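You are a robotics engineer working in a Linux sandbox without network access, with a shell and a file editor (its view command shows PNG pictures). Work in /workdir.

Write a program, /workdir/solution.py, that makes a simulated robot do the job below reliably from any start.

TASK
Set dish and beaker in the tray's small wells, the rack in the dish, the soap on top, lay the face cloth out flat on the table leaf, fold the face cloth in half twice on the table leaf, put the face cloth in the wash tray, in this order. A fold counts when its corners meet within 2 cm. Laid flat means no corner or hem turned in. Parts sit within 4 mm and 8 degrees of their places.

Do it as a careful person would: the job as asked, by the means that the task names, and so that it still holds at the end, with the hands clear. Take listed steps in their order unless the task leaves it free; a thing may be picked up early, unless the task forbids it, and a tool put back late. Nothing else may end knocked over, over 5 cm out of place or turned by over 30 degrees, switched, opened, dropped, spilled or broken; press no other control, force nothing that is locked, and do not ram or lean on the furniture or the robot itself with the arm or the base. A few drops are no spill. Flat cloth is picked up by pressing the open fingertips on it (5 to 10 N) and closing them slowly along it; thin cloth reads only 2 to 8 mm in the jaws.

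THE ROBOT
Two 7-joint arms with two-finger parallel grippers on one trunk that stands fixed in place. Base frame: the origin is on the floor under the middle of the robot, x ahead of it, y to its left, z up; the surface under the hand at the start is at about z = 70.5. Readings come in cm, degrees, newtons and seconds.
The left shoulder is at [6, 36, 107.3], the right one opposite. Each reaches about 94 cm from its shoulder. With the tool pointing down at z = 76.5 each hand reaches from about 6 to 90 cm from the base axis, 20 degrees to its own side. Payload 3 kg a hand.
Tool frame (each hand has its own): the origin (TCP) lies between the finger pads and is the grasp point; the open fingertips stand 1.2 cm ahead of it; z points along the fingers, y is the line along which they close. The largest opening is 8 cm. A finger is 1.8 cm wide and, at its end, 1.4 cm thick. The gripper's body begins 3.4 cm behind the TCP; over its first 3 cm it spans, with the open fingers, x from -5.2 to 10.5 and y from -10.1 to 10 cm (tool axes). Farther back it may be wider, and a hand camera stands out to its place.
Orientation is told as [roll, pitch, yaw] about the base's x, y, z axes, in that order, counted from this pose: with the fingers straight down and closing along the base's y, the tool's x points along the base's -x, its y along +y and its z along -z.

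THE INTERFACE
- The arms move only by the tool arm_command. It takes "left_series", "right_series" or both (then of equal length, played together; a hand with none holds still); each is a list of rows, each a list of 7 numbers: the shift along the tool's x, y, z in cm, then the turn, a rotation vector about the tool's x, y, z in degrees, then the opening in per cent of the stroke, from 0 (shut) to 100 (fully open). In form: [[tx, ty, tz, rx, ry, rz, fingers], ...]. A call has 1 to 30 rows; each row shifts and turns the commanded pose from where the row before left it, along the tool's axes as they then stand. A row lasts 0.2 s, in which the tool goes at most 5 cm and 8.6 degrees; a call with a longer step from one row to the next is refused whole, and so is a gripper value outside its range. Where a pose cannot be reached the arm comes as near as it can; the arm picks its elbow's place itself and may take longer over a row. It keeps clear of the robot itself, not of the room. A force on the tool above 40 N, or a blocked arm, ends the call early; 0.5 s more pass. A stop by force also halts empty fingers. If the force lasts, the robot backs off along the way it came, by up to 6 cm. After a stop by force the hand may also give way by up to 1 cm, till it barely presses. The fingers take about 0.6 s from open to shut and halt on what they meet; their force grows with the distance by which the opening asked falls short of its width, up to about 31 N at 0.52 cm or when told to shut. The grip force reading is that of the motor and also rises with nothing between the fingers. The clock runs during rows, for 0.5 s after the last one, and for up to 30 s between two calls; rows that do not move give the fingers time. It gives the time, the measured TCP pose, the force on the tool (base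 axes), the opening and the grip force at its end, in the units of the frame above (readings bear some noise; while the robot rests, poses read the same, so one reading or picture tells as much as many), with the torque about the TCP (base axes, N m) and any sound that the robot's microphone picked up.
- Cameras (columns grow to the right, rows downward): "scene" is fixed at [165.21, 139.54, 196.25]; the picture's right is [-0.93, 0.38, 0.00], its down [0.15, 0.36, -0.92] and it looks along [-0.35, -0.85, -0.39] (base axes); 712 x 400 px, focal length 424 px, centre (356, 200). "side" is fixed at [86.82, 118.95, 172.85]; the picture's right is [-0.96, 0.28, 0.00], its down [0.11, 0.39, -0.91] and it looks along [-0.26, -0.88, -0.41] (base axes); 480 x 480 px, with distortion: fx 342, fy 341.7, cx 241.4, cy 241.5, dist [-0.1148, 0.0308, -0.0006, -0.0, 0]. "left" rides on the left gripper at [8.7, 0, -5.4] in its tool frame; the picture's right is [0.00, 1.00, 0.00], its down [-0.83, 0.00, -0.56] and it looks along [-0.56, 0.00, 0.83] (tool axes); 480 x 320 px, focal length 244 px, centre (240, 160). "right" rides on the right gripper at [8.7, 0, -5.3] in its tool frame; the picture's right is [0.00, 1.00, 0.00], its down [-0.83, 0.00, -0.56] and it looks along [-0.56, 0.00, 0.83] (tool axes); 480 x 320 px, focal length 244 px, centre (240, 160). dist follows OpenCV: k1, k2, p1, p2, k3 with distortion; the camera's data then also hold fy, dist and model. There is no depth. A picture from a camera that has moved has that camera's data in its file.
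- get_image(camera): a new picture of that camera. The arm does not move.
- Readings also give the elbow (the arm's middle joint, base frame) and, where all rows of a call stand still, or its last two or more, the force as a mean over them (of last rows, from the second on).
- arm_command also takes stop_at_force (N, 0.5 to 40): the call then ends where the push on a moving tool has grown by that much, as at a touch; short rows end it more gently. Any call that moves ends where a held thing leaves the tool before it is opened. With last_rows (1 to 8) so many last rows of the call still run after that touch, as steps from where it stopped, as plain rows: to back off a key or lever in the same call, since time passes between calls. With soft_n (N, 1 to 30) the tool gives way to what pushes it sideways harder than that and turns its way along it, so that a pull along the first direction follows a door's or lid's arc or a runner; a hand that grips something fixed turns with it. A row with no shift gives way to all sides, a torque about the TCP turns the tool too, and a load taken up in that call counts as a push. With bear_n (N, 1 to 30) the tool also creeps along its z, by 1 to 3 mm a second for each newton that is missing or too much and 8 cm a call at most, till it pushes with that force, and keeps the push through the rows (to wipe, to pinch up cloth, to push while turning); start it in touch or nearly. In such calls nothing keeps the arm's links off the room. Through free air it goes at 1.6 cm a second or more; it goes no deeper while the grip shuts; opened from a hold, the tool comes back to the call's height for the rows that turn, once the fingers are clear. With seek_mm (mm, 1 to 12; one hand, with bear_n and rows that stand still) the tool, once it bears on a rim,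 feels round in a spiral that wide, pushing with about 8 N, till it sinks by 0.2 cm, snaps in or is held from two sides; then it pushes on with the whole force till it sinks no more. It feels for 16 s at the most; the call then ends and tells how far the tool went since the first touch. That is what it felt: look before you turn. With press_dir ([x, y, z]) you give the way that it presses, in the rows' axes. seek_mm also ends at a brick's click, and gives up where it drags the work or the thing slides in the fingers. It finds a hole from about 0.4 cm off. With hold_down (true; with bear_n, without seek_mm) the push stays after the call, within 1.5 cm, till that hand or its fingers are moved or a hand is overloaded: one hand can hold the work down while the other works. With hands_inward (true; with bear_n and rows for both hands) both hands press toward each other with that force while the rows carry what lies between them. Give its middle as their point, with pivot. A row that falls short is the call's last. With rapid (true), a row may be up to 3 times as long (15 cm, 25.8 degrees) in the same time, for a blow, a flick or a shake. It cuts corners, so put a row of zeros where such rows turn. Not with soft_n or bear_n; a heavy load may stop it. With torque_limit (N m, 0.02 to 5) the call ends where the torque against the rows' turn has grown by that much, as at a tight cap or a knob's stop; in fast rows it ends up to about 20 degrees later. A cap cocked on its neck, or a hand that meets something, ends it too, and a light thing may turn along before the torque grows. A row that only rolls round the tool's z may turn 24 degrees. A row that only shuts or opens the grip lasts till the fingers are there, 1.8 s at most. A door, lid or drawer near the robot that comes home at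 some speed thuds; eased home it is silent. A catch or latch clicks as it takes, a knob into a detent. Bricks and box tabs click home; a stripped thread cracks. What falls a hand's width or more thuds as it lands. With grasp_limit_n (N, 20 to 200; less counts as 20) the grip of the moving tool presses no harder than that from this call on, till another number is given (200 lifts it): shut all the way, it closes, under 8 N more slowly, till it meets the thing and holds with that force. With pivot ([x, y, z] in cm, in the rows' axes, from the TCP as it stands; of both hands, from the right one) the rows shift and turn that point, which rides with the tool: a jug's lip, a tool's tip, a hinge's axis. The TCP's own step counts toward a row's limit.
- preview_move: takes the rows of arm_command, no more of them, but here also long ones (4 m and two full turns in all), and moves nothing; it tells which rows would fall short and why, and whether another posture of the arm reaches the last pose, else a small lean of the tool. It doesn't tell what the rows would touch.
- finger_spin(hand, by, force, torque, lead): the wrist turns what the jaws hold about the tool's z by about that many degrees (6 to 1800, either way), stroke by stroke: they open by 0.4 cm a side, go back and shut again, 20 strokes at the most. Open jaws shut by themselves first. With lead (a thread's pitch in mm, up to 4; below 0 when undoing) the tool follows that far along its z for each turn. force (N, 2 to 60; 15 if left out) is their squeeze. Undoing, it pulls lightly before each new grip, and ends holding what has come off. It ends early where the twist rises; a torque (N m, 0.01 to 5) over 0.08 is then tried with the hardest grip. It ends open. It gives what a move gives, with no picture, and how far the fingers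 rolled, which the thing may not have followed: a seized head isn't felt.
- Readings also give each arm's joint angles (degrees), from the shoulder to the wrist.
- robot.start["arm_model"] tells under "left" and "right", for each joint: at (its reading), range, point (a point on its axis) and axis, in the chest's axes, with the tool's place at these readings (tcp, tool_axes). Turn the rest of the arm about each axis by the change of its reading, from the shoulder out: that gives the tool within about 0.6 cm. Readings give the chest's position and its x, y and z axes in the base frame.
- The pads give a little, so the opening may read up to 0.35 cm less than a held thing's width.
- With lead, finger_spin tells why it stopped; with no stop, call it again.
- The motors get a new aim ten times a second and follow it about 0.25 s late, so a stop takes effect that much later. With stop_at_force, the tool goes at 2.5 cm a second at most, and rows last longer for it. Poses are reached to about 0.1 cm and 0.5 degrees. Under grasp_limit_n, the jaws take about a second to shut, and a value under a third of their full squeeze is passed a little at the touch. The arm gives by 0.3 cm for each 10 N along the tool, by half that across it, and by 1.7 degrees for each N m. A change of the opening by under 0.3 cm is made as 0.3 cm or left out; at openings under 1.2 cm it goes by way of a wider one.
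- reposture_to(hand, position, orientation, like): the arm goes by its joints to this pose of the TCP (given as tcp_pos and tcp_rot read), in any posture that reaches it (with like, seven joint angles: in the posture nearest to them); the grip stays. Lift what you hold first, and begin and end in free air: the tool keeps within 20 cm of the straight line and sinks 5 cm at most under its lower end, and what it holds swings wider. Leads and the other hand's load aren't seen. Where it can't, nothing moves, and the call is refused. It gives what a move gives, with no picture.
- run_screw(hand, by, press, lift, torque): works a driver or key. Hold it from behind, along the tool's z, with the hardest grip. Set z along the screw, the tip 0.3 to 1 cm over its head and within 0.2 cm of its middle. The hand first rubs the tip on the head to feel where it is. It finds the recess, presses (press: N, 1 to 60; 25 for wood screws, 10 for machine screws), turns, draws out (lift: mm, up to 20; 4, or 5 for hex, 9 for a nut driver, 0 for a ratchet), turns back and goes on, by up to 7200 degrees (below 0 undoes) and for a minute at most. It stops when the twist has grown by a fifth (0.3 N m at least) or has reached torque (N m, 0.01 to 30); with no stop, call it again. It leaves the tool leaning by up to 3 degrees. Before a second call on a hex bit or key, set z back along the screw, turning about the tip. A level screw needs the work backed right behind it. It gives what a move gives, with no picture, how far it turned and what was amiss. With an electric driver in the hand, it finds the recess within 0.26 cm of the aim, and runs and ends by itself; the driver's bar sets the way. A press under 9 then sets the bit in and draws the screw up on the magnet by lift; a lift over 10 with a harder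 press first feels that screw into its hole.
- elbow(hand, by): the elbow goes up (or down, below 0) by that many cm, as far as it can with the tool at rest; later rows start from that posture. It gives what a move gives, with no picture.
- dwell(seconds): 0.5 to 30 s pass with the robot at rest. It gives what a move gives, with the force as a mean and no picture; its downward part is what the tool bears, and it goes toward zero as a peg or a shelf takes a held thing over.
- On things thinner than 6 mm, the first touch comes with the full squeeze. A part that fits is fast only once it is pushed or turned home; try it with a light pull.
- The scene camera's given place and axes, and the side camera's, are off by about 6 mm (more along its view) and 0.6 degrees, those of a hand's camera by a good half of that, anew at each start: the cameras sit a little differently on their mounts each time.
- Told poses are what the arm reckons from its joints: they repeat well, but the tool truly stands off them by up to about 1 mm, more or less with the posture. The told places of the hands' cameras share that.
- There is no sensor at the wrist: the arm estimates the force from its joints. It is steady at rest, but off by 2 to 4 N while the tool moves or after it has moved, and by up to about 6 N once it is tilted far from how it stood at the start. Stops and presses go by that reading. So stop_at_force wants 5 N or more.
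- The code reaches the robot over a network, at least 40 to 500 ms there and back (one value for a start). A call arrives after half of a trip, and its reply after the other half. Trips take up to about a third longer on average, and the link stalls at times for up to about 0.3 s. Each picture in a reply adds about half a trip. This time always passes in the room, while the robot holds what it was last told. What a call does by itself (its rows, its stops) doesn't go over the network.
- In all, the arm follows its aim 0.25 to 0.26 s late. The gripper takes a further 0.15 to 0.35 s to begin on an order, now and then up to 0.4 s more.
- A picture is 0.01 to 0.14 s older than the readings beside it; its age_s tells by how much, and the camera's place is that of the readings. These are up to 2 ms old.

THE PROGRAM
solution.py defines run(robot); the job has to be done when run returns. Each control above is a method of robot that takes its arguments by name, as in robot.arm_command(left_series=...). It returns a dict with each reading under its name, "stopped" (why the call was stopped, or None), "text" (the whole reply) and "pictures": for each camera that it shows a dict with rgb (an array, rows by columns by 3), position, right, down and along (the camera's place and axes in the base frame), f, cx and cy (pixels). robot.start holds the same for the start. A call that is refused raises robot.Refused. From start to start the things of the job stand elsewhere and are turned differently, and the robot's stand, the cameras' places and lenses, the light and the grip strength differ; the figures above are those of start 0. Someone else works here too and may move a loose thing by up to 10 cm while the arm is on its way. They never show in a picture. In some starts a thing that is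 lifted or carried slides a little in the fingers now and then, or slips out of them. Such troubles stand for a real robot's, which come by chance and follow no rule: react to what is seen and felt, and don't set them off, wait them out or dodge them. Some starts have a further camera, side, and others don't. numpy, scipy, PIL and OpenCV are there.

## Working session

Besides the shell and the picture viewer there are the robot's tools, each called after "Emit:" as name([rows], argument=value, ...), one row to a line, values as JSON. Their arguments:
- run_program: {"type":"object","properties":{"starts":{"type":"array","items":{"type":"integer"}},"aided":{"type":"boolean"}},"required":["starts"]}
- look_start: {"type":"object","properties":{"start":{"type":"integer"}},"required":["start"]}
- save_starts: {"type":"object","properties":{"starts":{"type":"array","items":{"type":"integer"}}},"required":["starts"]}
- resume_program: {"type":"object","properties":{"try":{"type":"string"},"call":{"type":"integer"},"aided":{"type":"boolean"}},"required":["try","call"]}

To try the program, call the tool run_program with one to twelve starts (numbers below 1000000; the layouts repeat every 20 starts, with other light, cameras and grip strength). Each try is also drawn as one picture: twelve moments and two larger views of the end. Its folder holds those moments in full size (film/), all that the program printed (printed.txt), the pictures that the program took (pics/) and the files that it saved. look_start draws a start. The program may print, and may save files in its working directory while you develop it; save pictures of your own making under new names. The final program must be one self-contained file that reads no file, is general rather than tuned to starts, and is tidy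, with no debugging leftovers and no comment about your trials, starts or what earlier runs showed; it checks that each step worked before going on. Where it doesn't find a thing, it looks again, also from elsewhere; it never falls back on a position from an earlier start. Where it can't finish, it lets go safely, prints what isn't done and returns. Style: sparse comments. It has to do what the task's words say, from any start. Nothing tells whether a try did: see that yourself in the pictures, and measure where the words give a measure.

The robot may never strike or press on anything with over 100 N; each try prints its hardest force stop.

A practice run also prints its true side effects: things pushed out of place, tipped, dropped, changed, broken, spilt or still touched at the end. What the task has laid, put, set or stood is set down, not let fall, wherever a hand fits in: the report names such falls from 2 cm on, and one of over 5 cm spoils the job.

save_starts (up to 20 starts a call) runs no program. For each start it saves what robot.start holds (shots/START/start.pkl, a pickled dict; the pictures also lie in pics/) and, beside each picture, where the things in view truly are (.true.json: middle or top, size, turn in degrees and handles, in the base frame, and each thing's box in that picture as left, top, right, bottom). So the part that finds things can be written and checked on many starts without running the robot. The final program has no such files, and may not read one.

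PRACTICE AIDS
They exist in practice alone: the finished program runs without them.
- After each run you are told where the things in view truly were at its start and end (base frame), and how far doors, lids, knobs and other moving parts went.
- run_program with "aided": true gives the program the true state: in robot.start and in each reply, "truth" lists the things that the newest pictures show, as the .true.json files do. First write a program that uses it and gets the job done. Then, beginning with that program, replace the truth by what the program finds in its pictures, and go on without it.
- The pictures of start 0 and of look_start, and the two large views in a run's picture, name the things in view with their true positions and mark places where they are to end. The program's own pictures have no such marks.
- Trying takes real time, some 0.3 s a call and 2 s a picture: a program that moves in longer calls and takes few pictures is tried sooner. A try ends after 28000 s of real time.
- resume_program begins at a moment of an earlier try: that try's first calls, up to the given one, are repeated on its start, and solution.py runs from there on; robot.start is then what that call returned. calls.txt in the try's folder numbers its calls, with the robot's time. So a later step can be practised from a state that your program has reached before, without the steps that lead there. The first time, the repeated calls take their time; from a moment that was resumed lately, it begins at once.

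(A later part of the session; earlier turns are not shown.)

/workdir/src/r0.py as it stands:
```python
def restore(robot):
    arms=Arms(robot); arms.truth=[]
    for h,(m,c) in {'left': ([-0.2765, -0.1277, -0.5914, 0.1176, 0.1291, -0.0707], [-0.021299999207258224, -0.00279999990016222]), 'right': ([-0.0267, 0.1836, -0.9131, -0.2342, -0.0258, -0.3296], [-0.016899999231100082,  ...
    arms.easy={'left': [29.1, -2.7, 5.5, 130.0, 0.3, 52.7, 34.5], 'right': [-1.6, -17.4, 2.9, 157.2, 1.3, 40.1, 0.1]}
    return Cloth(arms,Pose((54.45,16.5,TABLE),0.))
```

```bash
cd /workdir; cat src/30_parts.py; cat src/w1.py src/clog.py src/devwrap.py
```

```text
# ---------------------------------------------------------------- the small parts

# A seat's spot in the tray, its floor and rim over the table, and the thing that forms it.
Seat = namedtuple("Seat", "spot floor rim socket")
SEATS = {
    DISH: Seat((10.4, 4.04), 0.6, 2.0, OBLONG_WELL),
    BEAKER: Seat((10.4, -5.7), 0.6, 2.0, ROUND_WELL),
    RACK: Seat((10.4, 4.04), 1.8, 3.0, DISH),
    SOAP: Seat((10.4, 4.04), 3.4, 3.4, DISH),
}
# Height of the TCP over a part's underside when it is gripped.
GRIP_HEIGHT = {DISH: 2.15, BEAKER: 5.7, RACK: 1.7, SOAP: 1.55}
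WELL_FLOOR = TABLE + 0.6
LARGE_WELL = (-4.0, 0.0)
LEVELS = (TABLE, WELL_FLOOR + 0.3, TABLE + 2.0, TABLE + 3.2)
BODY_HEIGHT = 3.4


def box_distance(points, low, high):
    """Distance of points from a box in the plane; below 0 inside it."""
    beyond = np.maximum(np.array(low) - points[..., :2], points[..., :2] - np.array(high))
    return np.linalg.norm(np.maximum(beyond, 0), axis=-1) + np.minimum(beyond.max(axis=-1), 0)


def route(start, goal, toll):
    """The cheapest smooth way between two points of the plane, given a toll for each spot."""
    count = max(2, int(dist(start, goal) / 1.5))
    aside = np.arange(-20, 20.1, 0.5)
    spots = np.linspace(start, goal, count + 1)[:, None] + aside[:, None] * across(unit(goal - start))
    steps = np.hypot(dist(start, goal) / count, aside[:, None] - aside)
    steps[steps > 4.5] = 1e6
    cost, choices = np.where(aside == 0, 0, 1e6), []
    for tolls in toll(spots[1:]):
        options = cost + steps * (1 + tolls[:, None])
        choices.append(options.argmin(axis=1))
        cost = options.min(axis=1)
    lanes = [len(aside) // 2]
    for choice in reversed(choices):
        lanes.insert(0, choice[lanes[0]])
    way = spots[np.arange(count + 1), lanes]
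    way[1:-1] = (way[:-2] + 2 * way[1:-1] + way[2:]) / 4
    return way


class Parts:
    """Finds the tray and the small parts, and puts each part in its seat."""

    def __init__(self, arms):
        self.arms = arms
        self.poses = {}
        self.seated = []
        self.cloth = np.zeros((0, 2))

    @property
    def tray(self):
        return self.poses[TRAY]

    def seat_pose(self, shape, height=None):
        seat = SEATS[shape]
        return Pose(self.tray.point([*seat.spot, seat.floor if height is None else height]),
                    self.tray.yaw - 90)

    # ---- finding

    def find_tray(self):
        """Find the tray, and calibrate the left camera on it."""
        arms = self.arms
        for spot in ((57, 18), (52, 32), (62, 0), (50, -15)):
            views = [arms.inspect("left", at(spot, TABLE), 49)]
            tray = detect(views, TRAY, np.subtract(spot, 22), np.add(spot, 26), within=3)
            if tray is None:
                continue
            views += [arms.inspect("left", tray.foot + (ahead, 0, 0), distance, yaw, pitch)
                      for ahead, distance, yaw, pitch in ((4, 30, 0, 20), (0, 30, -90, 20), (2, 34, -170, 5))]
            tray = fit([(view, TRAY) for view in views], {TRAY: Pose(tray.foot, wrap(tray.yaw, 180))},
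                       mounts=[arms.cameras["left"].mount], reaches=(10, 5, 3, 2))[TRAY]
            if support(views, TRAY, tray)[0] > 0.6:
                self.poses[TRAY] = tray
                return
        raise Failed("the tray was not found")

    def survey(self):
        """Find the parts, and calibrate the right camera on them."""
        arms = self.arms
        self.find_tray()
        middle = self.tray.foot + (6, -28, 0)
        views = [arms.inspect("left", middle, 32, -90, 13), arms.inspect("left", middle, 40)]
        for shape in SEATS:
            pose = detect(views, shape, middle - (20, 32, 0), middle + (16, 20, 0))
            if pose is not None:
                self.poses[shape] = pose
        grid = Grid(middle - (35, 35, 0), middle + (15, 30, 0), 1.0)
        green, seen = grid.merge(views, TABLE + 2, lambda v: v.colour("green"))
        self.cloth = grid.xy[ndimage.binary_erosion((green > 0.4) & (seen > 0.5), iterations=2)]
        found = {shape: pose for shape, pose in self.poses.items() if shape is not TRAY}
        if len(found) > 1:
            middle = at(np.mean([pose.foot for pose in found.values()], axis=0), TABLE)
            views += [arms.inspect("right", middle, 36), arms.inspect("right", middle, 30, 90, 13)]
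            self.poses.update(fit(list(product(views, found)), found,
                                  mounts=[arms.cameras["right"].mount], reaches=(9, 5, 3, 2)))

    def find(self, shape):
        """Look for a part, first where it was last seen, then along the leaf."""
        spots = [(self.poses.pop(shape).foot, 28)] if shape in self.poses else []
        spots += [(self.tray.foot + (4, y, 0), 38) for y in (-22, 0, -46, -70)]
        taken = [self.poses[other].foot for other in self.seated if other.colour == shape.colour]
        for spot, distance in spots:
            hand = "left" if spot[1] > -8 else "right"
            views = [self.arms.inspect(hand, at(spot, TABLE), distance, yaw, pitch)
                     for yaw, pitch in ((0, NADIR_PITCH), (-70 * SIDE[hand], 13))]
            pose = detect(views, shape, spot - 0.55 * distance, spot + 0.55 * distance, LEVELS, taken=taken)
            if pose is not None:
                self.poses[shape] = self.settled(views, shape, pose)
                return
        raise Failed(f"the {shape.name} was not found")

    def settled(self, views, shape, pose):
        """The pose put level on a known floor, if it is near enough to one."""
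        floor = min((TABLE, WELL_FLOOR, TABLE + TRAY.height), key=lambda z: abs(z - pose.foot[2]))
        if box_distance((pose.foot - self.tray.foot) @ self.tray.axes, (-14.5, -10.5), (14.5, 10.5)) > 0:
            floor = TABLE
        if pose.tilt > 12 or abs(floor - pose.foot[2]) > 0.5:
            return pose
        return fit([(view, shape) for view in views], {shape: Pose(at(pose.foot, floor), pose.yaw)})[shape]

    # ---- gripping

    def clearance(self, shape, position, axes):
        """Least distance between the other things and the gripper, opened for this part."""
        least = 20.0
        for other, pose in self.poses.items():
            plan = outline(other)[0]
            points = (pose.point(np.c_[plan, np.full(len(plan), other.height)]) - position) @ axes
            rise = -points[:, 2].min()
            if other is shape or rise < -TIP:
                continue
            span = shape.width / 2 + 2.2 + max(rise, 0)
            low, high = ((-5.2, -10.1), (10.5, 10.1)) if rise > BODY_HEIGHT - 0.4 else ((-1, -span), (1, span))
            least = min(least, box_distance(points, low, high).min())
        return least

    def grasp(self, hand, shape, pose):
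        """The best tool pose for gripping a part, how far it is out of reach, and its clearance."""
        position = pose.point([0, 0, GRIP_HEIGHT[shape]])
        options = []
        for yaw in range(0, 360, 15) if shape is BEAKER else (0, 180):
            axes = pose.axes @ tool_axes(yaw)
            reach = max(strain(hand, position + rise * UP, axes) for rise in (0, 8))
            room = self.clearance(shape, position, axes)
            detour = abs(twist(hand, position, axes) + 90 * SIDE[hand]) / 100
            cost = 20 * max(reach, 0) + 10 * max(0.3 - room, 0) - min(room, 2) + detour
            options.append((cost, (position, axes), reach, room))
        return min(options, key=lambda option: option[0])[1:]

    def holds(self, hand, shape):
        return abs(self.arms.gap(hand) - shape.width + 0.1) < 0.45

    def pick(self, hand, shape):
        """Grip a part where it lies. False if it isn't there or isn't held."""
        arms, pose = self.arms, self.poses[shape]
        position, axes = self.grasp(hand, shape, pose)[0]
        arms.opening[hand] = STROKE
        over = shape.height - GRIP_HEIGHT[shape]
        arms.go(hand, (position - (over + 7) * axes[:, 2], axes))
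        for _ in range(2):
            view = arms.look(hand)
            pose = fit([(view, shape)], {shape: pose}, reaches=(12, 6, 3))[shape]
            if support([view], shape, pose, 3)[0] < 0.45:
                return False
            self.poses[shape] = pose
            position = pose.point([0, 0, GRIP_HEIGHT[shape]])
            if shape is not BEAKER:
                axes = pose.axes @ tool_axes(0 if axes[:, 1] @ pose.axes[:, 1] > 0 else 180)
            arms.opening[hand] = shape.width + 1.2
            if not arms.move({hand: [(position - (over + 3) * axes[:, 2], axes)]}, speed=2):
                return False
        if any(arms.move({hand: [(position, axes)]}, speed=0.5, ease=0, stop_at_force=limit)
               or arms.pose(hand)[0][2] < position[2] + 0.35 for limit in (7, 8)):
            arms.grip({hand: 0}, rows=4)
            if self.holds(hand, shape):
                return True
        self.release(hand, shape)
        return False

    def release(self, hand, shape):
        arms = self.arms
        arms.grip({hand: shape.width + 1.0})
        position, axes = arms.pose(hand)
        arms.move({hand: [(position + 3.5 * UP, axes)]}, speed=1.5)
        arms.opening[hand] = STROKE
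        arms.shift({hand: (shape.height - GRIP_HEIGHT[shape] + 4) * UP})

    def in_hand(self, hand, shape, below):
        """The pose of a part held level, `below` the TCP."""
        position, axes = self.arms.pose(hand)
        return Pose(position - below * UP, heading(axes[:, 1]) - 90)

    def carry(self, hand, shape, goal):
        """Take a held part low over the table, round the beaker and the cloth, to above a pose."""
        arms = self.arms
        position, axes = arms.pose(hand)
        height = max(goal.foot[2] + 1 + GRIP_HEIGHT[shape], TABLE + 3.1 + GRIP_HEIGHT[shape],
                     WELL_FLOOR + BEAKER.height + 0.7 - BODY_HEIGHT, position[2] + 1.5)

        def toll(spots):
            cost = np.maximum(abs(spots[..., 0] - self.tray.foot[0] - 1) - 12, 0)
            if shape is not BEAKER and BEAKER in self.poses:
                cost += 3 * np.maximum(11 - np.linalg.norm(spots - self.poses[BEAKER].foot[:2], axis=-1), 0)
            if len(self.cloth):
                gap = np.linalg.norm(spots[..., None, :] - self.cloth[::3], axis=-1).min(axis=-1)
                cost += 0.5 * np.maximum(5 - gap, 0)
            return cost

        way = route(position[:2], goal.foot[:2], toll)
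        start, end = (at(position, height), axes), (at(goal.foot, height), tool_axes(goal.yaw))
        shares = np.clip(np.linspace(0, 1.3, len(way)), 0, 1)
        path = [(at(xy, height), blend(hand, start, end, share)[1]) for xy, share in zip(way, shares)]
        for leg, speed in (([start], 1.5), (path, 3.0)):
            arrived = arms.move({hand: leg}, speed=speed)
            if not (arrived and self.holds(hand, shape)):
                self.put_down(hand, shape)
                return False
            self.poses[shape] = self.in_hand(hand, shape, GRIP_HEIGHT[shape])
        return True

    def put_down(self, hand, shape):
        """Set down what is still held, wherever the hand is, and let go."""
        here = self.in_hand(hand, shape, GRIP_HEIGHT[shape])
        if self.holds(hand, shape):
            self.arms.lower(hand, TABLE + GRIP_HEIGHT[shape] - 0.1)
        else:
            here.foot = (2 * here.foot + self.poses[shape].foot) / 3
        self.poses[shape] = here
        self.release(hand, shape)

    # ---- placing

    def free_spot(self, hand, shape):
        """A pose on the leaf where a part can wait, with room for the left hand to take it."""
        options = []
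        for x, y, yaw in product(range(-6, 14, 2), range(-56, -16, 2), (-90, -45, 0, 45)):
            pose = Pose(self.tray.foot + (x, y, 0), float(yaw))
            position, axes = pose.point([0, 0, GRIP_HEIGHT[shape]]), tool_axes(yaw)
            reach = max(strain(h, position + 8 * UP, axes) for h in {hand, "left"})
            gaps = [dist(pose.foot, p.foot) - 5 for other, p in self.poses.items() if other is not shape]
            gaps += [np.linalg.norm(self.cloth - pose.foot[:2], axis=1).min(initial=20) - 2]
            cost = 5 * max(reach + 2, 0) + 2 * max(6 - min(gaps), 0) + abs(yaw) / 90
            options.append((cost + dist(pose.foot, self.poses[shape].foot) / 20, pose, position, axes))
        options.sort(key=lambda option: option[0])
        return min(options[:40], key=lambda option:
                   option[0] + 10 * max(1 - self.clearance(shape, *option[2:]), 0))[1]

    def shift_part(self, hand, shape, goal):
        """Move a part to a waiting place."""
        if self.pick(hand, shape) and self.carry(hand, shape, goal):
            self.arms.lower(hand, goal.foot[2] + GRIP_HEIGHT[shape] - 0.05, speed=0.4)
            self.release(hand, shape)
            self.poses[shape] = goal
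        else:
            self.find(shape)

    def socket(self, view, shape):
        """The well or dish that takes a part, as seen; None if the tray is no longer there."""
        tray = fit([(view, TRAY)], {TRAY: self.tray}, spread=(0.1, 0.1, 1, 1, 1, 0.03), reaches=(9, 5, 3))[TRAY]
        if support([view], TRAY, tray, 2.5)[0] < 0.4:
            return None
        self.poses[TRAY] = tray
        socket, expected = SEATS[shape].socket, self.seat_pose(shape, WELL_FLOOR - TABLE)
        seen = fit([(view, socket)], {socket: expected},
                   spread=(0.1, 0.1, 1, 1, 1, 0.3), reaches=(8, 4, 3))[socket]
        tray.foot += seen.foot - expected.foot
        return seen

    def misfit(self, shape, below):
        """From one picture: the held part's depth under the TCP, and its shift and turn to its seat."""
        view = self.arms.look("left")
        look = shape._replace(colour="cool", glossy=False) if shape.glossy else shape
        guess = self.in_hand("left", shape, below)
        for slack in (0.3, 0.02):
            held = fit([(view, look)], {look: guess}, free=(0, 1, 2, 5),
                       spread=(1, 0.03, slack, 1, 1, 0.5), reaches=(22, 10, 5, 3))[look]
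            if abs(held.foot[2] - guess.foot[2]) > 0.2:
                break
        seat = self.socket(view.without(shape, held), shape)
        if seat is None:
            return None
        return (below + guess.foot[2] - held.foot[2], at(seat.foot - held.foot, 0),
                0 if shape is BEAKER else wrap(seat.yaw - held.yaw, 180))

    def insert(self, shape):
        """Line the held part up by sight and lower it into its seat. False if it won't go in."""
        arms, seat, below = self.arms, SEATS[shape], GRIP_HEIGHT[shape]
        rim = TABLE + seat.rim
        for _ in range(6):
            position, axes = arms.pose("left")
            arms.move({"left": [(at(position, rim + below + 1), axes)]}, speed=1, settle=1)
            misfit = self.misfit(shape, below) if self.holds("left", shape) else None
            if misfit is None:
                return False
            below, shift, spin = misfit
            position, axes = arms.pose("left")
            arms.move({"left": [(position + shift, turn(UP, spin) @ axes)]}, speed=1, ease=0)
            if np.linalg.norm(shift) > 0.4:
                continue
            end = max(TABLE + seat.floor + below - 0.05, rim + TIP + 0.05)
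            if arms.lower("left", end, speed=0.25) < (0.8 if shape is SOAP else 0.5 * (rim + below - end)):
                return True
        return False

    def sits(self, shape):
        """Whether the part is seen in its seat, from where the left hand stands."""
        view, seat = self.arms.look("left"), self.seat_pose(shape)
        # Only the top of the rack shows over the dish's rim.
        sunk = 1.2 if shape is RACK else 0.0
        look = shape._replace(height=shape.height - sunk)
        pose = fit([(view, look)], {look: Pose(seat.foot + sunk * UP, seat.axes)}, reaches=(9, 5, 3))[look]
        self.poses[shape] = Pose(pose.foot - sunk * UP, pose.axes)
        if shape is SOAP:
            seat = self.socket(view.without(shape, pose), shape) or seat
        square = shape is BEAKER or abs(wrap(pose.yaw - seat.yaw, 180)) < 5
        near = dist(pose.foot, seat.foot) < (0.3 if shape is SOAP else 0.4)
        return support([view], look, pose, 2)[0] > 0.5 and near and square

    def seat(self, shape):
        if shape not in self.poses:
            self.find(shape)
        for _ in range(10):
            _, reach, room = self.grasp("left", shape, self.poses[shape])
            if reach > 0 and self.grasp("right", shape, self.poses[shape])[1] < reach:
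                self.shift_part("right", shape, self.free_spot("right", shape))
            elif room < 0.3 and self.beaker_in_way(shape):
                self.shift_part("left", BEAKER, Pose(self.tray.point([-5, 1, WELL_FLOOR - TABLE]), -90.0))
            elif not (self.pick("left", shape)
                      and self.carry("left", shape, self.seat_pose(shape, SEATS[shape].rim))):
                self.find(shape)
            elif self.insert(shape):
                self.release("left", shape)
                if self.sits(shape):
                    self.seated.append(shape)
                    return
                self.find(shape)
            else:
                if self.holds("left", shape):
                    self.carry("left", shape, Pose(self.tray.point([*LARGE_WELL, 2]), -90.0))
                self.put_down("left", shape)
                self.find_tray()
                self.find(shape)
        raise Failed(f"the {shape.name} could not be seated")

    def beaker_in_way(self, shape):
        return (shape is DISH and BEAKER in self.poses and self.poses[BEAKER].foot[2] < TABLE + 0.3
                and dist(self.poses[BEAKER].foot, self.poses[DISH].foot) < 18)


_misfit=Parts.misfit
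def misfit(self,shape,below):
    r=_misfit(self,shape,below); log('misfit',shape.name,below,*(r or [None])); return r
Parts.misfit=misfit
_sits=Parts.sits
def sits(self,shape):
    r=_sits(self,shape); log('sits',shape.name,r,self.poses[shape].foot-self.seat_pose(shape).foot,self.poses[shape].yaw); return r
Parts.sits=sits
_find=Parts.find
def find(self,shape):
    _find(self,shape); p=self.poses[shape]; print('find',shape.name,p.foot.round(1),round(p.yaw),round(p.tilt))
Parts.find=find
def run(robot):
    arms=Arms(robot); parts=Parts(arms)
    try:
        parts.survey()
        log('survey',*[(s.name,p.foot.round(2).tolist(),round(p.yaw,1)) for s,p in parts.poses.items()],arms.cameras['left'].mount,arms.cameras['right'].mount)
        for shape in SEATS: parts.seat(shape)
        log('## parts done',arms.state['clock'],len(open('log.txt').readlines()))
        cloth_stage(Cloth(arms,parts.tray))
    except Failed as e: print('FAILED',e)
    except Exception as e:
        import traceback; log(traceback.format_exc()); print('CRASH',e)
CLOTHLOG[0]=False
def tcs(arms):
    t=true_thing(arms,'face cloth','own_corners')
    return (t['own_corners'],t['lies_open']) if t else None
def _wrap(name,fmt):
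    f=getattr(Cloth,name)
    def g(self,*a,**k):
        r=f(self,*a,**k); log('##',name,*fmt(self,a,r)); return r
    setattr(Cloth,name,g)
def cstr(c): return '(%.1f,%.1f a%d f%.1f)'%(*c.tip,c.angle,c.flaw)
def _ov(s,a,r):
    q,m=r.quad(); return ['n%d'%s.arms.n,'area %d'%r.area,q.round(1).tolist(),side_lengths(q).round(1).tolist(),'misfit %.1f ruck %.1f'%(m,r.rucked),'stage',s.stage(r),'TRUE',tcs(s.arms)]
_wrap('overview',_ov)
_wrap('best_pair',lambda s,a,r:['%.1f'%r[0],r[1] and {h:cstr(c) for h,c in r[1].items()},[cstr(c) for c in a[0].corners()]])
_wrap('take_corners',lambda s,a,r:[r,{h:(cstr(c),s.arms.gap(h)) for h,c in a[0].items()}])
_wrap('take_side',lambda s,a,r:[r,s.arms.gap(a[0]),s.arms.pose(a[0])[0]])
_wrap('carry',lambda s,a,r:[r,[s.arms.pose(h)[0].round(1).tolist() for h in a[0]]])
for n in('shake_out','pull','lay','fold_once','fold_again','stow'): _wrap(n,lambda s,a,r:[r,'t%d'%s.arms.state['clock']])
def cloth_stage(cl):
    try: cl.put_away(); print('done',cl.arms.state['clock'],int(time.time()-_T0))
    except Failed as e: print('FAILED',e,cl.arms.state['clock'],int(time.time()-_T0))
_carry=Cloth.carry
def carry(self,paths,*a,**k):
    h=next(iter(paths)); fold=sys._getframe(1).f_code.co_name.startswith('fold')
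    if fold: self.arms.look(h); log('## held',tcs(self.arms))
    r=_carry(self,paths,*a,**k)
    if fold: self.arms.look(h); log('## over',tcs(self.arms))
    return r
Cloth.carry=carry
import pickle, time, sys
_T0=time.time()
_look=Arms.look
def _tag():
    f=sys._getframe(2); n=[]
    while f and len(n)<2:
        if f.f_code.co_name not in('<lambda>','<listcomp>'): n.append(f.f_code.co_name)
        f=f.f_back
    return '-'.join(n[::-1])
def look(self,hand):
    r=dict(self.robot.get_image(camera=hand)); self.n=getattr(self,'n',-1)+1
    r['last']={k:v for k,v in self.state.items() if k not in('pictures','truth')}; r['mount']=self.cameras[hand].mount.copy(); r['cast']=self.cameras[hand].cast
    r['truth']=[t for t in r.get('truth',[]) if t['name'] not in('cotton wipe','small drawer')]
    self.truth=r['truth']
    pickle.dump(r,open('L%03d_%s_%s.pkl'%(self.n,hand[0],_tag()),'wb'))
    log('look',self.n,hand,_tag(),[(t['own_corners'],t['lies_open'],t['top_z']) for t in r['truth'] if t['name']=='face cloth'] if CLOTHLOG[0] else '')
    return View(r['pictures'][hand],self.cameras[hand],self.gap(hand))
Arms.look=look
CLOTHLOG=[False]
_LOG=open('log.txt','a')
def log(*a):
    print(*[np.round(x,2).tolist() if isinstance(x,(np.ndarray,float)) else x for x in a],file=_LOG,flush=True)
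_send=Arms.send
def send(self,rows,**o):
    ok=_send(self,rows,**o); s=self.state
    log('  t%.0f'%s['clock'],_tag(),len(next(iter(rows.values()))),o or '',*[(h[0],s[h+'_tcp_pos'],s[h+'_tcp_rot'],s[h+'_force'],s[h+'_finger_gap']) for h in rows],(s['stopped'] or '')[:90],*[l for l in s['text'].split('\n') if any(k in l for k in('sound','short','heard','reach'))])
    return ok
Arms.send=send
def true_thing(arms,name,key='centre'):
    for t in arms.truth:
        if t['name']==name and key in t: return t
```

```bash
cd /workdir; cat src/10_vision.py; cat src/e14.py; cat res.py; cat f2.py; ls; ls runs | tail -50
```

```text
# ---------------------------------------------------------------- pictures

class Camera:
    """What is learnt about a hand camera: its mount's error and its colour cast."""

    def __init__(self):
        self.mount = np.zeros(6)
        self.cast = None

    def balanced(self, rgb):
        """The picture scaled so that the grey table reads (1, 1, 1)."""
        image = rgb.astype(np.float32)
        coarse = cv2.blur(image, (5, 5))[::3, ::3].reshape(-1, 3) + 1
        chroma = np.log(coarse[:, [0, 2]] / coarse[:, [1]])
        grey = bright = coarse[:, 1] > np.percentile(coarse[:, 1], 30)
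        cast = np.zeros(2) if self.cast is None else self.cast
        for radius in (0.25, 0.15, 0.08, 0.05) if self.cast is None else (0.06,):
            near = bright & (np.linalg.norm(chroma - cast, axis=1) < radius)
            if near.sum() > 300:
                cast, grey = np.median(chroma[near], axis=0), near
        self.cast = cast if self.cast is None else 0.8 * self.cast + 0.2 * cast
        white = np.median(coarse[grey, 1]) * np.exp([self.cast[0], 0, self.cast[1]])
        return image / white.astype(np.float32)


def sample(image, uv):
    """Bilinear samples of an image at an array of (column, row) points."""
    grid = uv.reshape(uv.shape[0], -1, 2).astype(np.float32)
    values = cv2.remap(image, grid, None, cv2.INTER_LINEAR)
    return values.reshape(uv.shape[:-1] + image.shape[2:])


class View:
    """A hand camera's picture; it follows later corrections of that camera's mount."""

    def __init__(self, picture, camera, gap):
        self.mount = camera.mount
        self.told_place = np.array(picture["position"], float)
        told = np.array([picture["right"], picture["down"], picture["along"]], float).T
        self.told_axes = Rotation.from_matrix(told).as_matrix()
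        self.focal = picture["f"]
        self.centre = np.array([picture["cx"], picture["cy"]]) - 0.5
        self.image = camera.balanced(picture["rgb"])
        self.smooth = cv2.GaussianBlur(self.image, (0, 0), 0.9) + 0.02
        red, green, blue = np.log(self.smooth).transpose(2, 0, 1)
        self.hue = np.degrees(np.arctan2(blue - green, red - green))
        self.saturation = np.hypot(blue - green, red - green)
        rows, columns = np.indices(self.hue.shape)
        fingers = (rows > self.centre[1] + 56) & (abs(columns - self.centre[0]) > 12.5 * gap - 18)
        self.clear = (~fingers).astype(np.float32)
        self.clear[:2] = self.clear[-2:] = self.clear[:, :2] = self.clear[:, -2:] = 0
        self.maps = {}

    def frame(self):
        spin = Rotation.from_rotvec(np.radians(self.mount[3:])).as_matrix()
        return self.told_place + self.told_axes @ self.mount[:3], self.told_axes @ spin

    @property
    def place(self):
        return self.frame()[0]

    def project(self, points):
        place, axes = self.frame()
        local = (np.asarray(points, float) - place) @ axes
        return self.centre + self.focal * local[..., :2] / np.maximum(local[..., 2:], 0.5)

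    def colour(self, name):
        """How much each pixel has the named colour, from 0 to 1."""
        if name not in self.maps:
            if name == "grey":
                match = 2.5 - self.saturation / 0.08
            elif name == "cool":
                match = 1.2 - 4 * np.log(self.smooth[..., 0] / self.smooth[..., 2])
            else:
                hue, tolerance, least = COLOURS[name]
                match = np.clip(2.0 - 1.5 * abs(wrap(self.hue - hue)) / tolerance, 0, 1)
                match *= np.clip(2.0 * self.saturation / least - 1.5, 0, 1)
            if name == "yellow":
                match *= np.clip((self.smooth[..., 0] - 0.4) * 6, 0, 1)
            self.maps[name] = np.clip(match, 0, 1).astype(np.float32)
        return self.maps[name]

    def without(self, shape, pose):
        """This view, with what the thing hides left out."""
        plan = outline(shape)[0] * 1.12
        body = np.vstack([np.c_[plan, np.full(len(plan), z)] for z in (0, shape.height)])
        hull = cv2.convexHull(self.project(pose.point(body)).astype(np.int32))
        view = copy(self)
        view.clear = cv2.fillConvexPoly(self.clear.copy(), hull, 0)
        return view


class Grid:
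    """A top view of a patch of the table: rows run along x, columns along y."""

    def __init__(self, low, high, step):
        self.low, self.step = np.array(low[:2], float), step
        shape = np.ceil((np.array(high[:2]) - self.low) / step).astype(int) + 1
        self.xy = self.low + step * np.indices(shape).transpose(1, 2, 0)

    def cell(self, xy):
        return (np.asarray(xy)[..., :2] - self.low) / self.step

    def pixels(self, view, z):
        return view.project(np.dstack([self.xy, np.full(self.xy.shape[:2], z)]))

    def merge(self, views, z, channel):
        """Mean of a channel over the views at height z, and how many views see each cell."""
        total = count = 0.0
        for view in views:
            uv = self.pixels(view, z)
            seen = sample(view.clear, uv)
            total, count = total + seen * sample(channel(view), uv), count + seen
        return total / np.maximum(count, 1e-3), count


# ---------------------------------------------------------------- rigid things

def outline(shape):
    """Points round the shape's plan, set in by its bevel, and their outward normals."""
    radius = shape.corner - shape.bevel
    half = np.array([shape.length, shape.width]) / 2 - shape.corner
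    if half.max() < 0.01:
        normals = direction(np.arange(0, 360, 6.0)).T
        return radius * normals, normals
    points, normals = [], []
    for k, sign in product((0, 1), (1, -1)):
        normal = sign * np.eye(2)[k]
        reach = half[1 - k] - 0.15
        spots = np.linspace(-reach, reach, int(np.clip(7 * reach, 12, 36)))
        if shape.name == "rack" and k == 0:
            # Only the runners reach the rack's ends.
            spots = np.outer((1, -1), np.linspace(1.7, reach, 5)).ravel()
        for s in spots:
            points.append(normal * (half[k] + radius) + s * np.eye(2)[1 - k])
            normals.append(normal)
    return np.array(points), np.array(normals)


def visible_edge(view, shape, pose):
    """The outline as this view sees it, in the thing's own axes, with image normals."""
    plan, normals = outline(shape)
    eye = (view.place - pose.foot) @ pose.axes
    facing = ((eye[:2] - plan) * normals).sum(axis=1)
    # Seen at a grazing angle, the tray's wall mirrors the table.
    keep = (facing < 0) | (facing > 0.35 * eye[2]) | (shape is not TRAY)
    plan, normals, wall_shows = plan[keep], normals[keep], facing[keep] > shape.bevel
    z = np.where(wall_shows & (not shape.glossy), shape.bevel, shape.height - shape.bevel)
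    local = np.c_[plan, z]
    uv = view.project(pose.point(local))
    along = view.project(pose.point(local + 0.05 * np.c_[across(normals.T).T, 0 * z])) - uv
    outward = across(along.T).T / np.maximum(np.linalg.norm(along, axis=1, keepdims=True), 1e-9)
    rim = view.project(pose.point(local + 0.05 * np.c_[normals, 0 * z])) - uv
    outward *= np.sign((outward * rim).sum(axis=1, keepdims=True))
    bulge = view.focal * shape.bevel / np.linalg.norm(eye - local, axis=1)
    return local, outward, bulge[:, None] * outward


def edge_strength(view, shape, line, profile):
    """Along lines that run outward: the contrast, and where the colours suit the thing's edge."""
    def change(values, gap):
        return values[:, 6 + gap:values.shape[1] - 6 + gap] - values[:, 6 - gap:-6 - gap]

    if shape.colour == "hole":
        light = np.log(profile.sum(axis=2) + 0.3)
        return change(light, 1), (sample(view.colour("tan"), line)[:, 12:] > 0.4) & (change(light, 5) > 0.15)
    own = sample(view.colour(shape.colour), line)
    slope = np.linalg.norm(change(profile, 1), axis=2)
    inside, outside = np.maximum(own[:, :-12], own[:, 2:-10]) > 0.4, own[:, 12:] < 0.4
    if shape.colour in ("blue", "tan"):
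        warmth = (profile[..., 0] - profile[..., 2]) * (1 if shape.colour == "tan" else -1)
        slope += 2 * np.clip(-change(warmth, 1), -0.02, None)
        outside = (outside & (change(warmth, 4) < -0.015)) | (change(warmth, 4) < -0.075)
    return slope, inside & outside


def match_edge(view, shape, pose, reach):
    """Find the thing's edge within `reach` pixels of where the pose puts it."""
    local, outward, bulge = visible_edge(view, shape, pose)
    uv = view.project(pose.point(local)) + bulge
    steps = np.arange(-reach - 3, reach + 3.1, 0.5)
    line = uv[:, None] + steps[:, None] * outward[:, None]
    aside = across(outward.T).T[:, None]
    profile = sum(sample(view.image, line + k * aside) for k in (-1, 0, 1)) / 3
    profile = ndimage.gaussian_filter1d(profile, 1.2, axis=1)
    slope, plausible = edge_strength(view, shape, line, profile)
    score, clear = slope * plausible, sample(view.clear, line)
    rows, best = np.arange(len(uv)), score[:, 1:-1].argmax(axis=1) + 1
    before, peak, after = (slope[rows, best + k] for k in (-1, 0, 1))
    shift = np.clip((after - before) / np.maximum(2 * (2 * peak - before - after), 1e-6), -1, 1)
    offset = steps[6:-6][best] + 0.5 * shift
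    seen = clear[:, len(steps) // 2] > 0.99
    found = seen & (score[rows, best] > 0.05) & (clear[rows, best + 6] > 0.99)
    target = uv + offset[:, None] * outward - bulge
    return local[found], outward[found], target[found], offset[found], int(seen.sum())


def fit(pairs, poses, free=(0, 1, 5), mounts=(), reaches=(7, 4, 2.5), spread=None):
    """Fit poses (by shape) and camera mounts to the edges seen in (view, shape) pairs."""
    shapes, free = list(poses), list(free)
    spread = np.array([3, 3, 3, 20, 20, 20] if spread is None else spread, float)

    def apply(x):
        for k, mount in enumerate(mounts):
            mount[:] = x[len(shapes) * len(free) + 6 * k:][:6]
        moved = {}
        for k, shape in enumerate(shapes):
            delta = np.zeros(6)
            delta[free] = x[k * len(free):][:len(free)]
            moved[shape] = poses[shape].nudged(delta)
        return moved

    def residuals(x, matches, softness):
        now = apply(x)
        misses = np.concatenate([((view.project(now[shape].point(local)) - target) * outward).sum(axis=1)
                                 for view, shape, (local, outward, target, _, _) in matches])
        return np.r_[np.sign(misses) * softness * np.sqrt(np.log1p((misses / softness) ** 2)), x / scale]

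    scale = np.concatenate([spread[free]] * len(shapes) + [np.full(6, 0.3)] * len(mounts))
    x = np.concatenate([np.zeros(len(shapes) * len(free))] + [m.copy() for m in mounts])
    for reach in reaches:
        now = apply(x)
        matches = [(view, shape, match_edge(view, shape, now[shape], reach)) for view, shape in pairs]
        for softness in (reach / 2, reach / 6):
            x = least_squares(residuals, x, args=(matches, softness), x_scale=scale, max_nfev=10).x
    return apply(x)


def support(views, shape, pose, within=1.3):
    """The share of the outline in view that lies on a matching edge, and the share in view."""
    matches = [match_edge(view, shape, pose, 3) for view in views]
    seen = sum(m[4] for m in matches)
    hits = sum(int((abs(m[3]) < within).sum()) for m in matches)
    return hits / max(seen, 1), max(m[4] for m in matches) / len(outline(shape)[0])


def footprint(shape, yaw, xy, margin=0.0):
    """Which of the offsets xy lie within the shape's plan, grown by a margin."""
    local = np.stack([xy @ direction(yaw), xy @ direction(yaw + 90)], axis=-1)
    half = np.array([shape.length, shape.width]) / 2 - shape.corner
    return np.linalg.norm(np.maximum(abs(local) - half, 0), axis=-1) < shape.corner + margin


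def candidates(views, shape, low, high, base, count=3):
    """Likely poses on a level at height `base`, from a top view of the thing's colour."""
    step = 0.8 if shape is TRAY else 0.3
    size = int((np.hypot(shape.length, shape.width) / 2 + 1.5) / step)
    grid = Grid(np.array(low[:2]) - size * step, np.array(high[:2]) + size * step, step)
    top = base + shape.height
    colour, seen = grid.merge(views, top, lambda v: v.colour(shape.colour))
    if shape.colour == "blue":
        dark, _ = grid.merge(views, top, lambda v: v.colour("blue") * (v.saturation > 0.85))
        colour = (colour + dark) / 2 if shape is BEAKER else colour - 0.3 * dark
    colour = (colour * (seen > 0.5)).astype(np.float32)
    offsets = step * (np.indices((2 * size + 1,) * 2).transpose(1, 2, 0) - size)
    yaws = [0] if shape is BEAKER else range(0, 180, 10)
    scores = []
    for yaw in yaws:
        body = footprint(shape, yaw, offsets)
        ring = footprint(shape, yaw, offsets, 1.4) & ~body
        kernel = body / body.sum() - 0.7 * ring / ring.sum()
        scores.append(cv2.filter2D(colour, -1, kernel.astype(np.float32)))
    scores = np.array(scores)
    scores[:, :size] = scores[:, -size:] = scores[:, :, :size] = scores[:, :, -size:] = -1
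    found = []
    while len(found) < count and scores.max() > 0.2:
        k, i, j = np.unravel_index(scores.argmax(), scores.shape)
        found.append((scores[k, i, j], Pose(at(grid.xy[i, j], base), float(yaws[k]))))
        scores[:, np.linalg.norm(grid.xy - grid.xy[i, j], axis=2) < 0.45 * shape.width] = -1
    return found


def detect(views, shape, low, high, levels=(TABLE,), within=1.3, taken=()):
    """The thing's pose within a box of the table, away from spots already taken, or None.

    With several levels to try, its height and tilt are fitted too.
    """
    best, best_score = None, 0.0
    pairs, free = [(view, shape) for view in views], range(6) if len(levels) > 1 else (0, 1, 5)
    for base in levels:
        for likeness, guess in candidates(views, shape, low, high, base):
            if any(dist(guess.foot, spot) < 3 for spot in taken):
                continue
            pose = fit(pairs, {shape: guess}, free, reaches=(9, 5, 3), spread=(3, 3, 1, 6, 6, 20))[shape]
            share, shown = support(views, shape, pose, within)
            if share >= 0.5 and shown > 0.5 and share + likeness / 2 > best_score:
                best, best_score = pose, share + likeness / 2
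    return best


import os
RUN=int(os.path.basename(os.getcwd())[:3])
def tc(arms): return np.array(true_thing(arms,'face cloth','own_corners')['own_corners'])
VAR={28:dict(inset=3.0,op=5.0,tilt=35,short=6.1,z=3.6,off=2.3),
     29:dict(inset=2.3,op=4.4,tilt=35,short=5.0,z=3.6,off=0),
     30:dict(inset=3.0,op=5.0,tilt=55,short=6.3,z=5.6,off=0),
     31:dict(inset=1.3,op=5.0,tilt=65,short=3.0,z=3.6,off=0,cross=1),
     33:dict(inset=1.3,op=5.0,tilt=65,short=5.5,z=3.6,off=0,cross=1,xo=0.6),
     34:dict(inset=1.3,op=4.0,tilt=78,short=5.5,z=4.0,off=0,cross=1,xo=0.6),
     35:dict(inset=1.8,op=5.0,tilt=50,short=5.5,z=3.0,off=0,cross=1,xo=0.6),
     36:dict(inset=2.2,op=3.8,tilt=35,short=4.4,z=3.6,off=0,xo=0.2),
     37:dict(inset=2.0,op=3.4,tilt=45,short=4.2,z=4.4,off=1.5),
     38:dict(inset=2.2,op=3.8,tilt=45,short=4.4,z=4.4,off=3.8,xo=-0.3),
     32:dict(inset=2.4,op=4.4,tilt=50,short=5.3,z=5.0,off=1.5)}
def run(robot):
    v=VAR[RUN]; cl=restore(robot); arms=cl.arms
    quad=np.array([[40.0,-4.4],[40.5,-34.7],[54.9,-34.0],[55.0,-4.1]])
    pin=Pinch(v['inset'],v['op'],2)
    left = unit(quad[0] + quad[3] - quad[1] - quad[2]); near=across(left)
    axes=facing(left) if v.get('cross') else facing(near)
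    G={'right':(at((quad[0]+quad[3])/2+v['off']*near-v['inset']*left,TOUCH),axes)}
    cl.hover(G,pin); arms.look('right'); C0=tc(arms)
    idx=sorted(range(4),key=lambda k:(C0[k,1]<-20,C0[k,2]))
    ok=cl.pinch(G,pin,{'right':-left}); arms.look('right')
    p,ax=arms.pose('right'); print(ok,arms.gap('right'))
    end = at((quad[1] + quad[2]) / 2 + v['short'] * left+(v['off']+0.3+v.get('xo',0))*near, TOUCH + v['z'])
    pts=arch(p,end,10 if v['z']<4 else 9)
    def rel():
        C=tc(arms)[idx]; return (C-C[2]).round(1)[[3,1,0]].tolist()
    ok=arms.move({'right':[(q,turn(at(near,0),-v['tilt']*min(1,(k+1)/8))@ax) for k,q in enumerate(pts)]},speed=2.2); arms.look('right'); print(ok,'over',rel())
    cl.let_go(['right'],pin); cl.middle=quad.mean(0)-6*left; P=cl.overview(4); print('end b,in,out',rel(),'ruck %.1f'%P.rucked,cl.stage(P))
import sys,glob,pickle,json,numpy as np
run=sys.argv[1]; s=int(run.split('start')[1])%20
M={}
for f in sorted(glob.glob(f'runs/{run}/L*.pkl')):
    r=pickle.load(open(f,'rb')); M[next(iter(r['pictures']))]=(r['mount'].round(4).tolist(),None if r['cast'] is None else r['cast'].round(4).tolist())
st=pickle.load(open(f'shots/{s}/start.pkl','rb'))
tray=[t for f in glob.glob(f'shots/{s}/pics/*.true.json') for t in json.load(open(f))['things'] if t['name']=='wash tray' and 'centre' in t][0]['centre']
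open('src/r0.py','w').write(f'''def restore(robot):
    arms=Arms(robot); arms.truth=[]
    for h,(m,c) in {M}.items(): arms.cameras[h].mount[:]=m; arms.cameras[h].cast=None if c is None else np.array(c)
    arms.easy={ {h:list(st[h+"_joint angles"]) for h in("left","right")} }
    return Cloth(arms,Pose(({tray[0]-0.05},{tray[1]},TABLE),0.))
''')
import sys,glob,re,ast,numpy as np
r=lambda a:str(np.round(a,1).tolist()).replace(' ','')
rows=[]
for d in sorted(sum([glob.glob('runs/'+a+'*') for a in sys.argv[1:]],[])):
    L=open(d+'/log.txt').readlines(); idx=None
    T=lambda k:np.array(ast.literal_eval(L[k].split('TRUE')[1].strip())[0])
    for i,l in enumerate(L):
        if l.startswith('## overview') and 'stage 0' in l:
            c0=T(i); m=c0.mean(0); idx=sorted(range(4),key=lambda k:(np.degrees(np.arctan2(*(c0[k]-m)[1::-1]))-90)%360); flat=c0[idx]
        if l.startswith('## fold_again'):
            j=max(k for k in range(i) if L[k].startswith('## overview')); h=T(j)[idx]
            k=min(k for k in range(i,len(L)) if L[k].startswith('## overview')); q=T(k)[idx]; q=q-q[1]
            g=[x for x in range(j,i) if 'pinch-grip' in L[x]]
            P=[ast.literal_eval(re.search(r"\('r', (\[.*?\]), .*?\], ([\d.]+)\)",L[x]).group(1)) for x in g]; G=[float(re.search(r"\], ([\d.]+)\)",L[x]).group(1)) for x in g]
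            mv=[x for x in range(j,i) if 'carry-move' in L[x]]; ge=re.search(r"\], ([\d.]+)\)",L[mv[0]]).group(1) if mv else '-'
            ov=[x for x in range(j,i) if L[x].startswith('## over ')]; o=np.array(ast.literal_eval(L[ov[0]][8:])[0])[idx] if ov else h
            print(d[-2:],L[k].split()[2],'L%s R%s'%(r((h[3]-h[0])[:2]),r((h[2]-h[1])[:2])),'z%.1f'%(h[3,2]-70.8),'fin%.1f'%(h[0,1]-P[0][1]-G[0]/2),'g%.2f/%s'%(G[-1],ge),'lag%s'%r((o-o[1])[[3,0],1]),'in%s out%s'%(r(q[3,:2]),r(q[0])),'r'+re.search(r'ruck ([\d.]+)',L[k]).group(1),'a'+L[k].split()[4],re.search(r'stage (\w)',L[k]).group(1))
__pycache__
b.sh
calln.py
cstat.py
dev.py
dev2.py
f1.py
f2.py
fstat.py
lm.py
mock.py
mont.py
pics
res.py
runs
shots
solution.py
src
start0
sumr.py
t1.py
t2.py
t3.py
t4.py
t5.py
t6.py
tools_list.py
v
020_start9
021_start9
022_start9
023_start9
024_start9
025_start9
026_start20
026_start21
026_start22
026_start23
026_start24
026_start25
026_start28
026_start30
026_start33
026_start39
027_start20
027_start21
027_start22
027_start23
027_start24
027_start25
027_start28
027_start30
027_start33
027_start39
028_start24
029_start24
030_start24
031_start24
032_start24
033_start24
034_start24
035_start24
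036_start24
037_start24
038_start24
039_start26
039_start27
039_start29
039_start31
039_start32
039_start34
039_start35
039_start36
039_start37
039_start38
039_start44
039_start53
040_start24
```

```bash
cd /workdir; cat sumr.py; python3 sumr.py 039 | cut -c1-900; python3 f2.py 027
```

```text
import sys,glob,re,ast,numpy as np
V='-n' in sys.argv
for d in sorted(sum([glob.glob('runs/'+a+'*') for a in sys.argv[1:]],[])):
    out=[]; 
    for l in open(d+'/log.txt'):
        if l.startswith('## overview'):
            n=l.split()[2]; st=re.search(r'stage (\w+)',l).group(1); tr=l.split('TRUE')[1].strip(); t=ast.literal_eval(tr)
            s=(n+':' if V else '')+st[0].replace('N','')
            if t:
                c=np.array(t[0])[:,:2]; D=np.linalg.norm(c[:,None]-c,axis=2); s+='/%d'%round(t[1]*100)
                if st=='1': s+='[%.1f]'%np.sort(D,axis=1)[:,1].max()
                if st in'23': s+='[%.1f]'%D.max()
            out.append(s)
        elif l.startswith('## best_pair'): out.extend(['c'+l.split()[2]]*V)
        elif l.startswith('## take') and l.split()[2]=='False': out.append('MISS')
        elif l.startswith('## carry False'): out.append('DROP')
        elif l.startswith('## ') and l.split()[1] not in('take_corners','take_side','carry','held','over','parts'): out.append({'pull':'P','lay':'L','shake_out':'SH','fold_once':'F1','fold_again':'F2','stow':'ST'}.get(l.split()[1],l.split()[1]))
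    print(d[5:],' '.join(out))
039_start26 /34 P /50 L 0/98 F1 1/52[1.4] F2 2/26[1.2] spoil 2/26[1.2] SH /49 P /50 P /50 L /49 DROP SH /49 P /41 L /82 L 0/97 F1 1/51[0.9] F2 /26 /26 SH /49 P /53 L 0/98 F1 1/51[1.2] F2 2/26[1.3] ST 3/25[1.6]
039_start27 /34 P /49 L 0/97 F1 1/51[0.9] F2 /26 /26 SH /46 L /46 P /46 P /46 SH /31 P /32 P /32 L 0/98 F1 1/52[1.1] F2 2/27[1.6] ST 3/26[1.3] spoil 3/26[1.3] SH /24 P /24 P /24 SH /47 P /47 P /47 L /67 L 0/96 F1 1/51[1.3] F2 /26 /26 SH /44 P /46 L /38 P /37 SH /42 P /46 MISS L /46 P /37 SH /46 L /48 SH /36 P /41 L /52 SH /45 P /47 L /63 DROP P /65 L 0/97 F1 1/51[1.2] F2 /37 /37 P /36 L /38 P /44 P /39 L /47 P /54 L 0/99 F1 1/51[1.3] F2 2/28[1.5] ST /24
039_start29 /36 L 0/97 F1 1/52[1.7] spoil 1/52[1.7] SH /45 P /44 L /49 L /50 MISS L /50 L /50 SH /47 P /47 P /47 MISS SH /48 P /56 L 0/99 F1 1/52[0.9] F2 2/27[1.3] ST 3/26[1.4]
039_start31 /34 P /49 L 0/97 F1 1/51[1.4] F2 2/28[0.9] ST 3/25[1.0] spoil 3/25[1.0] SH /59 P /48 P /47 L /61 SH /54 P /55 L /81 L /82 L /81 L /80 DROP L /70 MISS L /70 MISS L /70 MISS L /75 L 0/97 F1 1/52[1.0] MISS F2 1/51[1.0] MISS F2 1/51[0.9] F2 /36 /36 MISS P /36 P /35 SH /44 P /44 P /44 L /43 DROP SH /25 SH /59 DROP P /59 L /81 L 0/96 F1 1/52[2.0] MISS F2 1/51[1.8] F2 /37 /37 P /36 P /36 L /64 L 0/98 F1 1/51[1.1] F2 2/26[1.5] ST 3/26[1.6]
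039_start32 /36 P /46 P /66 L 0/98 F1 1/51[1.1] F2 2/26[1.0] spoil 2/26[1.0] MISS SH 2/27[1.4] SH /29 P /28 L /30 P /30 SH /40 P /40 P /42 L /30 SH /49 P /53 L 0/99 F1 1/52[0.7] F2 /26 /26 SH /22 SH /40 L 0/99 F1 1/51[1.4] F2 2/26[1.4] ST 3/26[1.4]
039_start34 /35 P /50 MISS L /50 P /55 MISS L /57 P /67 L 0/97 F1 1/51[1.3] F2 2/27[1.7] spoil 2/27[1.7] SH /50 P /51 L /62 L 0/97 F1 1/51[1.3] F2 2/27[2.0] ST 3/26[1.4]
039_start35 /39 P /54 L 0/97 F1 1/53[0.9] F2 2/28[1.6] ST 3/26[1.7] spoil 3/26[1.7] SH /46 P /39 P /38 DROP L /49 SH /40 P /41 P /43 L /41 SH /41 L /52 P /59 P /63 L /97 L 0/97 F1 1/51[1.0] F2 /36 /36 P /38 SH /51 MISS SH /52 MISS SH /53 SH /47 MISS L /46 L /50 P /78 L /91 L 0/98 F1 1/52[1.1] F2 /25 /25 SH /23 P /27 SH /28 SH /47 P /48 P /47 L /47 SH /40 P /42 P /42 SH /36 P /35 P /39 L /56 P /64 L /77 L /81 L /80 L 0/98 F1 1/51[0.6] F2 2/27[1.3] ST 3/25[1.4]
039_start36 /37 P /49 L /96 L 0/99 F1 1/52[1.8] F2 /26 /26 SH /30 P /32 MISS L /31 L /32 SH /51 P /48 P /55 L /79 L 0/96 F1 1/52[2.1] MISS F2 1/51[2.1] F2 /38 /38 P /37 L /90 L 0/98 F1 1/51[1.3] F2 /37 /37 P /37 P /38 L /92 L 0/97 F1 1/52[1.9] F2 /38 /38 P /37 P /38 MISS L /37 SH /46 P /51 L /69 L /92 L 0/98 F1 1/52[1.8] F2 /27
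039_start37 /35 P /57 L 0/98 F1 1/51[1.6] spoil 1/51[1.6] SH /35 P /36 P /39 L /88 L 0/97 F1 1/52[1.3] F2 /27 /27 SH /33 P /32 P /36 L /45 P /48 L 0/97 F1 1/52[1.6] F2 2/27[1.3] ST 3/26[1.2]
039_start38 /38 P /61 L 0/98 F1 1/51[0.9] F2 2/26[1.1] spoil 2/26[1.1] SH /43 P /41 P /41 L /49 P /51 MISS P /51 L /76 L 0/97 F1 1/51[1.2] F2 /37 /37 P /37 P /37 L /70 L 0/97 F1 1/52[1.9] F2 2/26[1.9] ST 3/26[1.9]
039_start44 /27 P /39 P /45 MISS L /44 L 0/98 F1 1/52[1.3] F2 /26 /26 SH /49 SH /49 SH /48 L /47 P /47 P /47 SH /42 P /43 SH /51 P /50 P /50 L /84 L 0/97 F1 1/51[0.7] F2 /24 /24 SH /27 SH /38 MISS L /38 P /42 MISS L /42 SH /21 P /22 P /22 L /22 SH /32 P /36 P /43 L /93 L 0/96 F1 1/51[1.1] MISS F2 1/51[1.2] F2 /27 /27 SH /23 P /28 P /28 DROP L /28 P /32 L /26 SH /23 P /29 P /30 L /31 P /49 SH /40 SH /34 P /37 L /78 L /78 L /79 L /77 L /75 L /94 L /94 L /93 L /90 L
039_start53 /35 P /47 P /54 L 0/98 F1 1/51[1.4] spoil 1/51[1.4] SH /33 P /33 P /33 L /44 P /47 P /48 L /54 SH /57 P /58 P /57 L /49 MISS SH /49 P /58 L 0/98 F1 1/51[1.1] F2 2/27[1.1] ST 3/25[1.0]
20 n55 L[-0.4,-0.3] R[-0.1,-0.3] z1.3 fin0.4 g0.92/0.85 lag[8.0,9.2] in[0.2,-0.6] out[0.1,0.7,2.1] r0.8 a228 2
21 n75 L[0.2,-0.1] R[0.5,-0.6] z1.9 fin0.6 g0.87/0.83 lag[7.9,7.5] in[0.1,-1.0] out[-0.4,1.5,2.2] r4.3 a237 N
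21 n127 L[-0.5,-0.4] R[0.9,-0.7] z1.2 fin0.5 g0.87/0.78 lag[8.7,9.5] in[0.2,-0.7] out[0.2,0.7,1.9] r0.8 a230 2
22 n49 L[0.2,0.3] R[1.0,-0.5] z1.4 fin-0.3 g0.77/0.74 lag[8.6,8.6] in[0.5,-0.7] out[-0.2,1.6,2.1] r2.8 a229 2
23 n52 L[0.2,-0.4] R[0.3,0.1] z1.1 fin0.8 g0.88/0.73 lag[8.7,10.1] in[0.5,-0.8] out[-0.2,0.8,1.8] r1.6 a229 2
24 n48 L[0.1,-0.5] R[1.0,-1.0] z1.4 fin0.5 g0.94/0.83 lag[7.8,8.9] in[-0.1,4.6] out[-0.2,7.3,2.6] r18.6 a225 N
25 n50 L[-0.4,-0.4] R[-0.3,-0.3] z1.3 fin0.3 g0.88/0.73 lag[8.5,9.6] in[-0.3,-0.5] out[0.0,0.6,2.4] r0.2 a226 2
28 n60 L[-0.2,-0.8] R[0.4,-0.4] z1.4 fin0.9 g0.86/0.77 lag[6.9,9.2] in[0.3,-0.9] out[-0.2,0.3,2.0] r0.0 a231 2
30 n47 L[0.0,-0.5] R[0.2,-0.2] z1.3 fin0.5 g1.02/0.93 lag[7.1,9.8] in[0.7,-0.7] out[0.0,0.8,2.0] r1.7 a232 2
33 n52 L[-0.3,-0.6] R[-0.1,-0.2] z1.5 fin0.9 g0.81/0.72 lag[8.2,8.8] in[0.4,-0.5] out[0.1,1.4,2.2] r5.0 a231 N
39 n47 L[-0.8,-0.8] R[0.1,-0.6] z1.4 fin0.9 g0.86/0.82 lag[8.4,9.5] in[-0.2,-0.7] out[0.2,0.3,2.6] r0.0 a229 2
```

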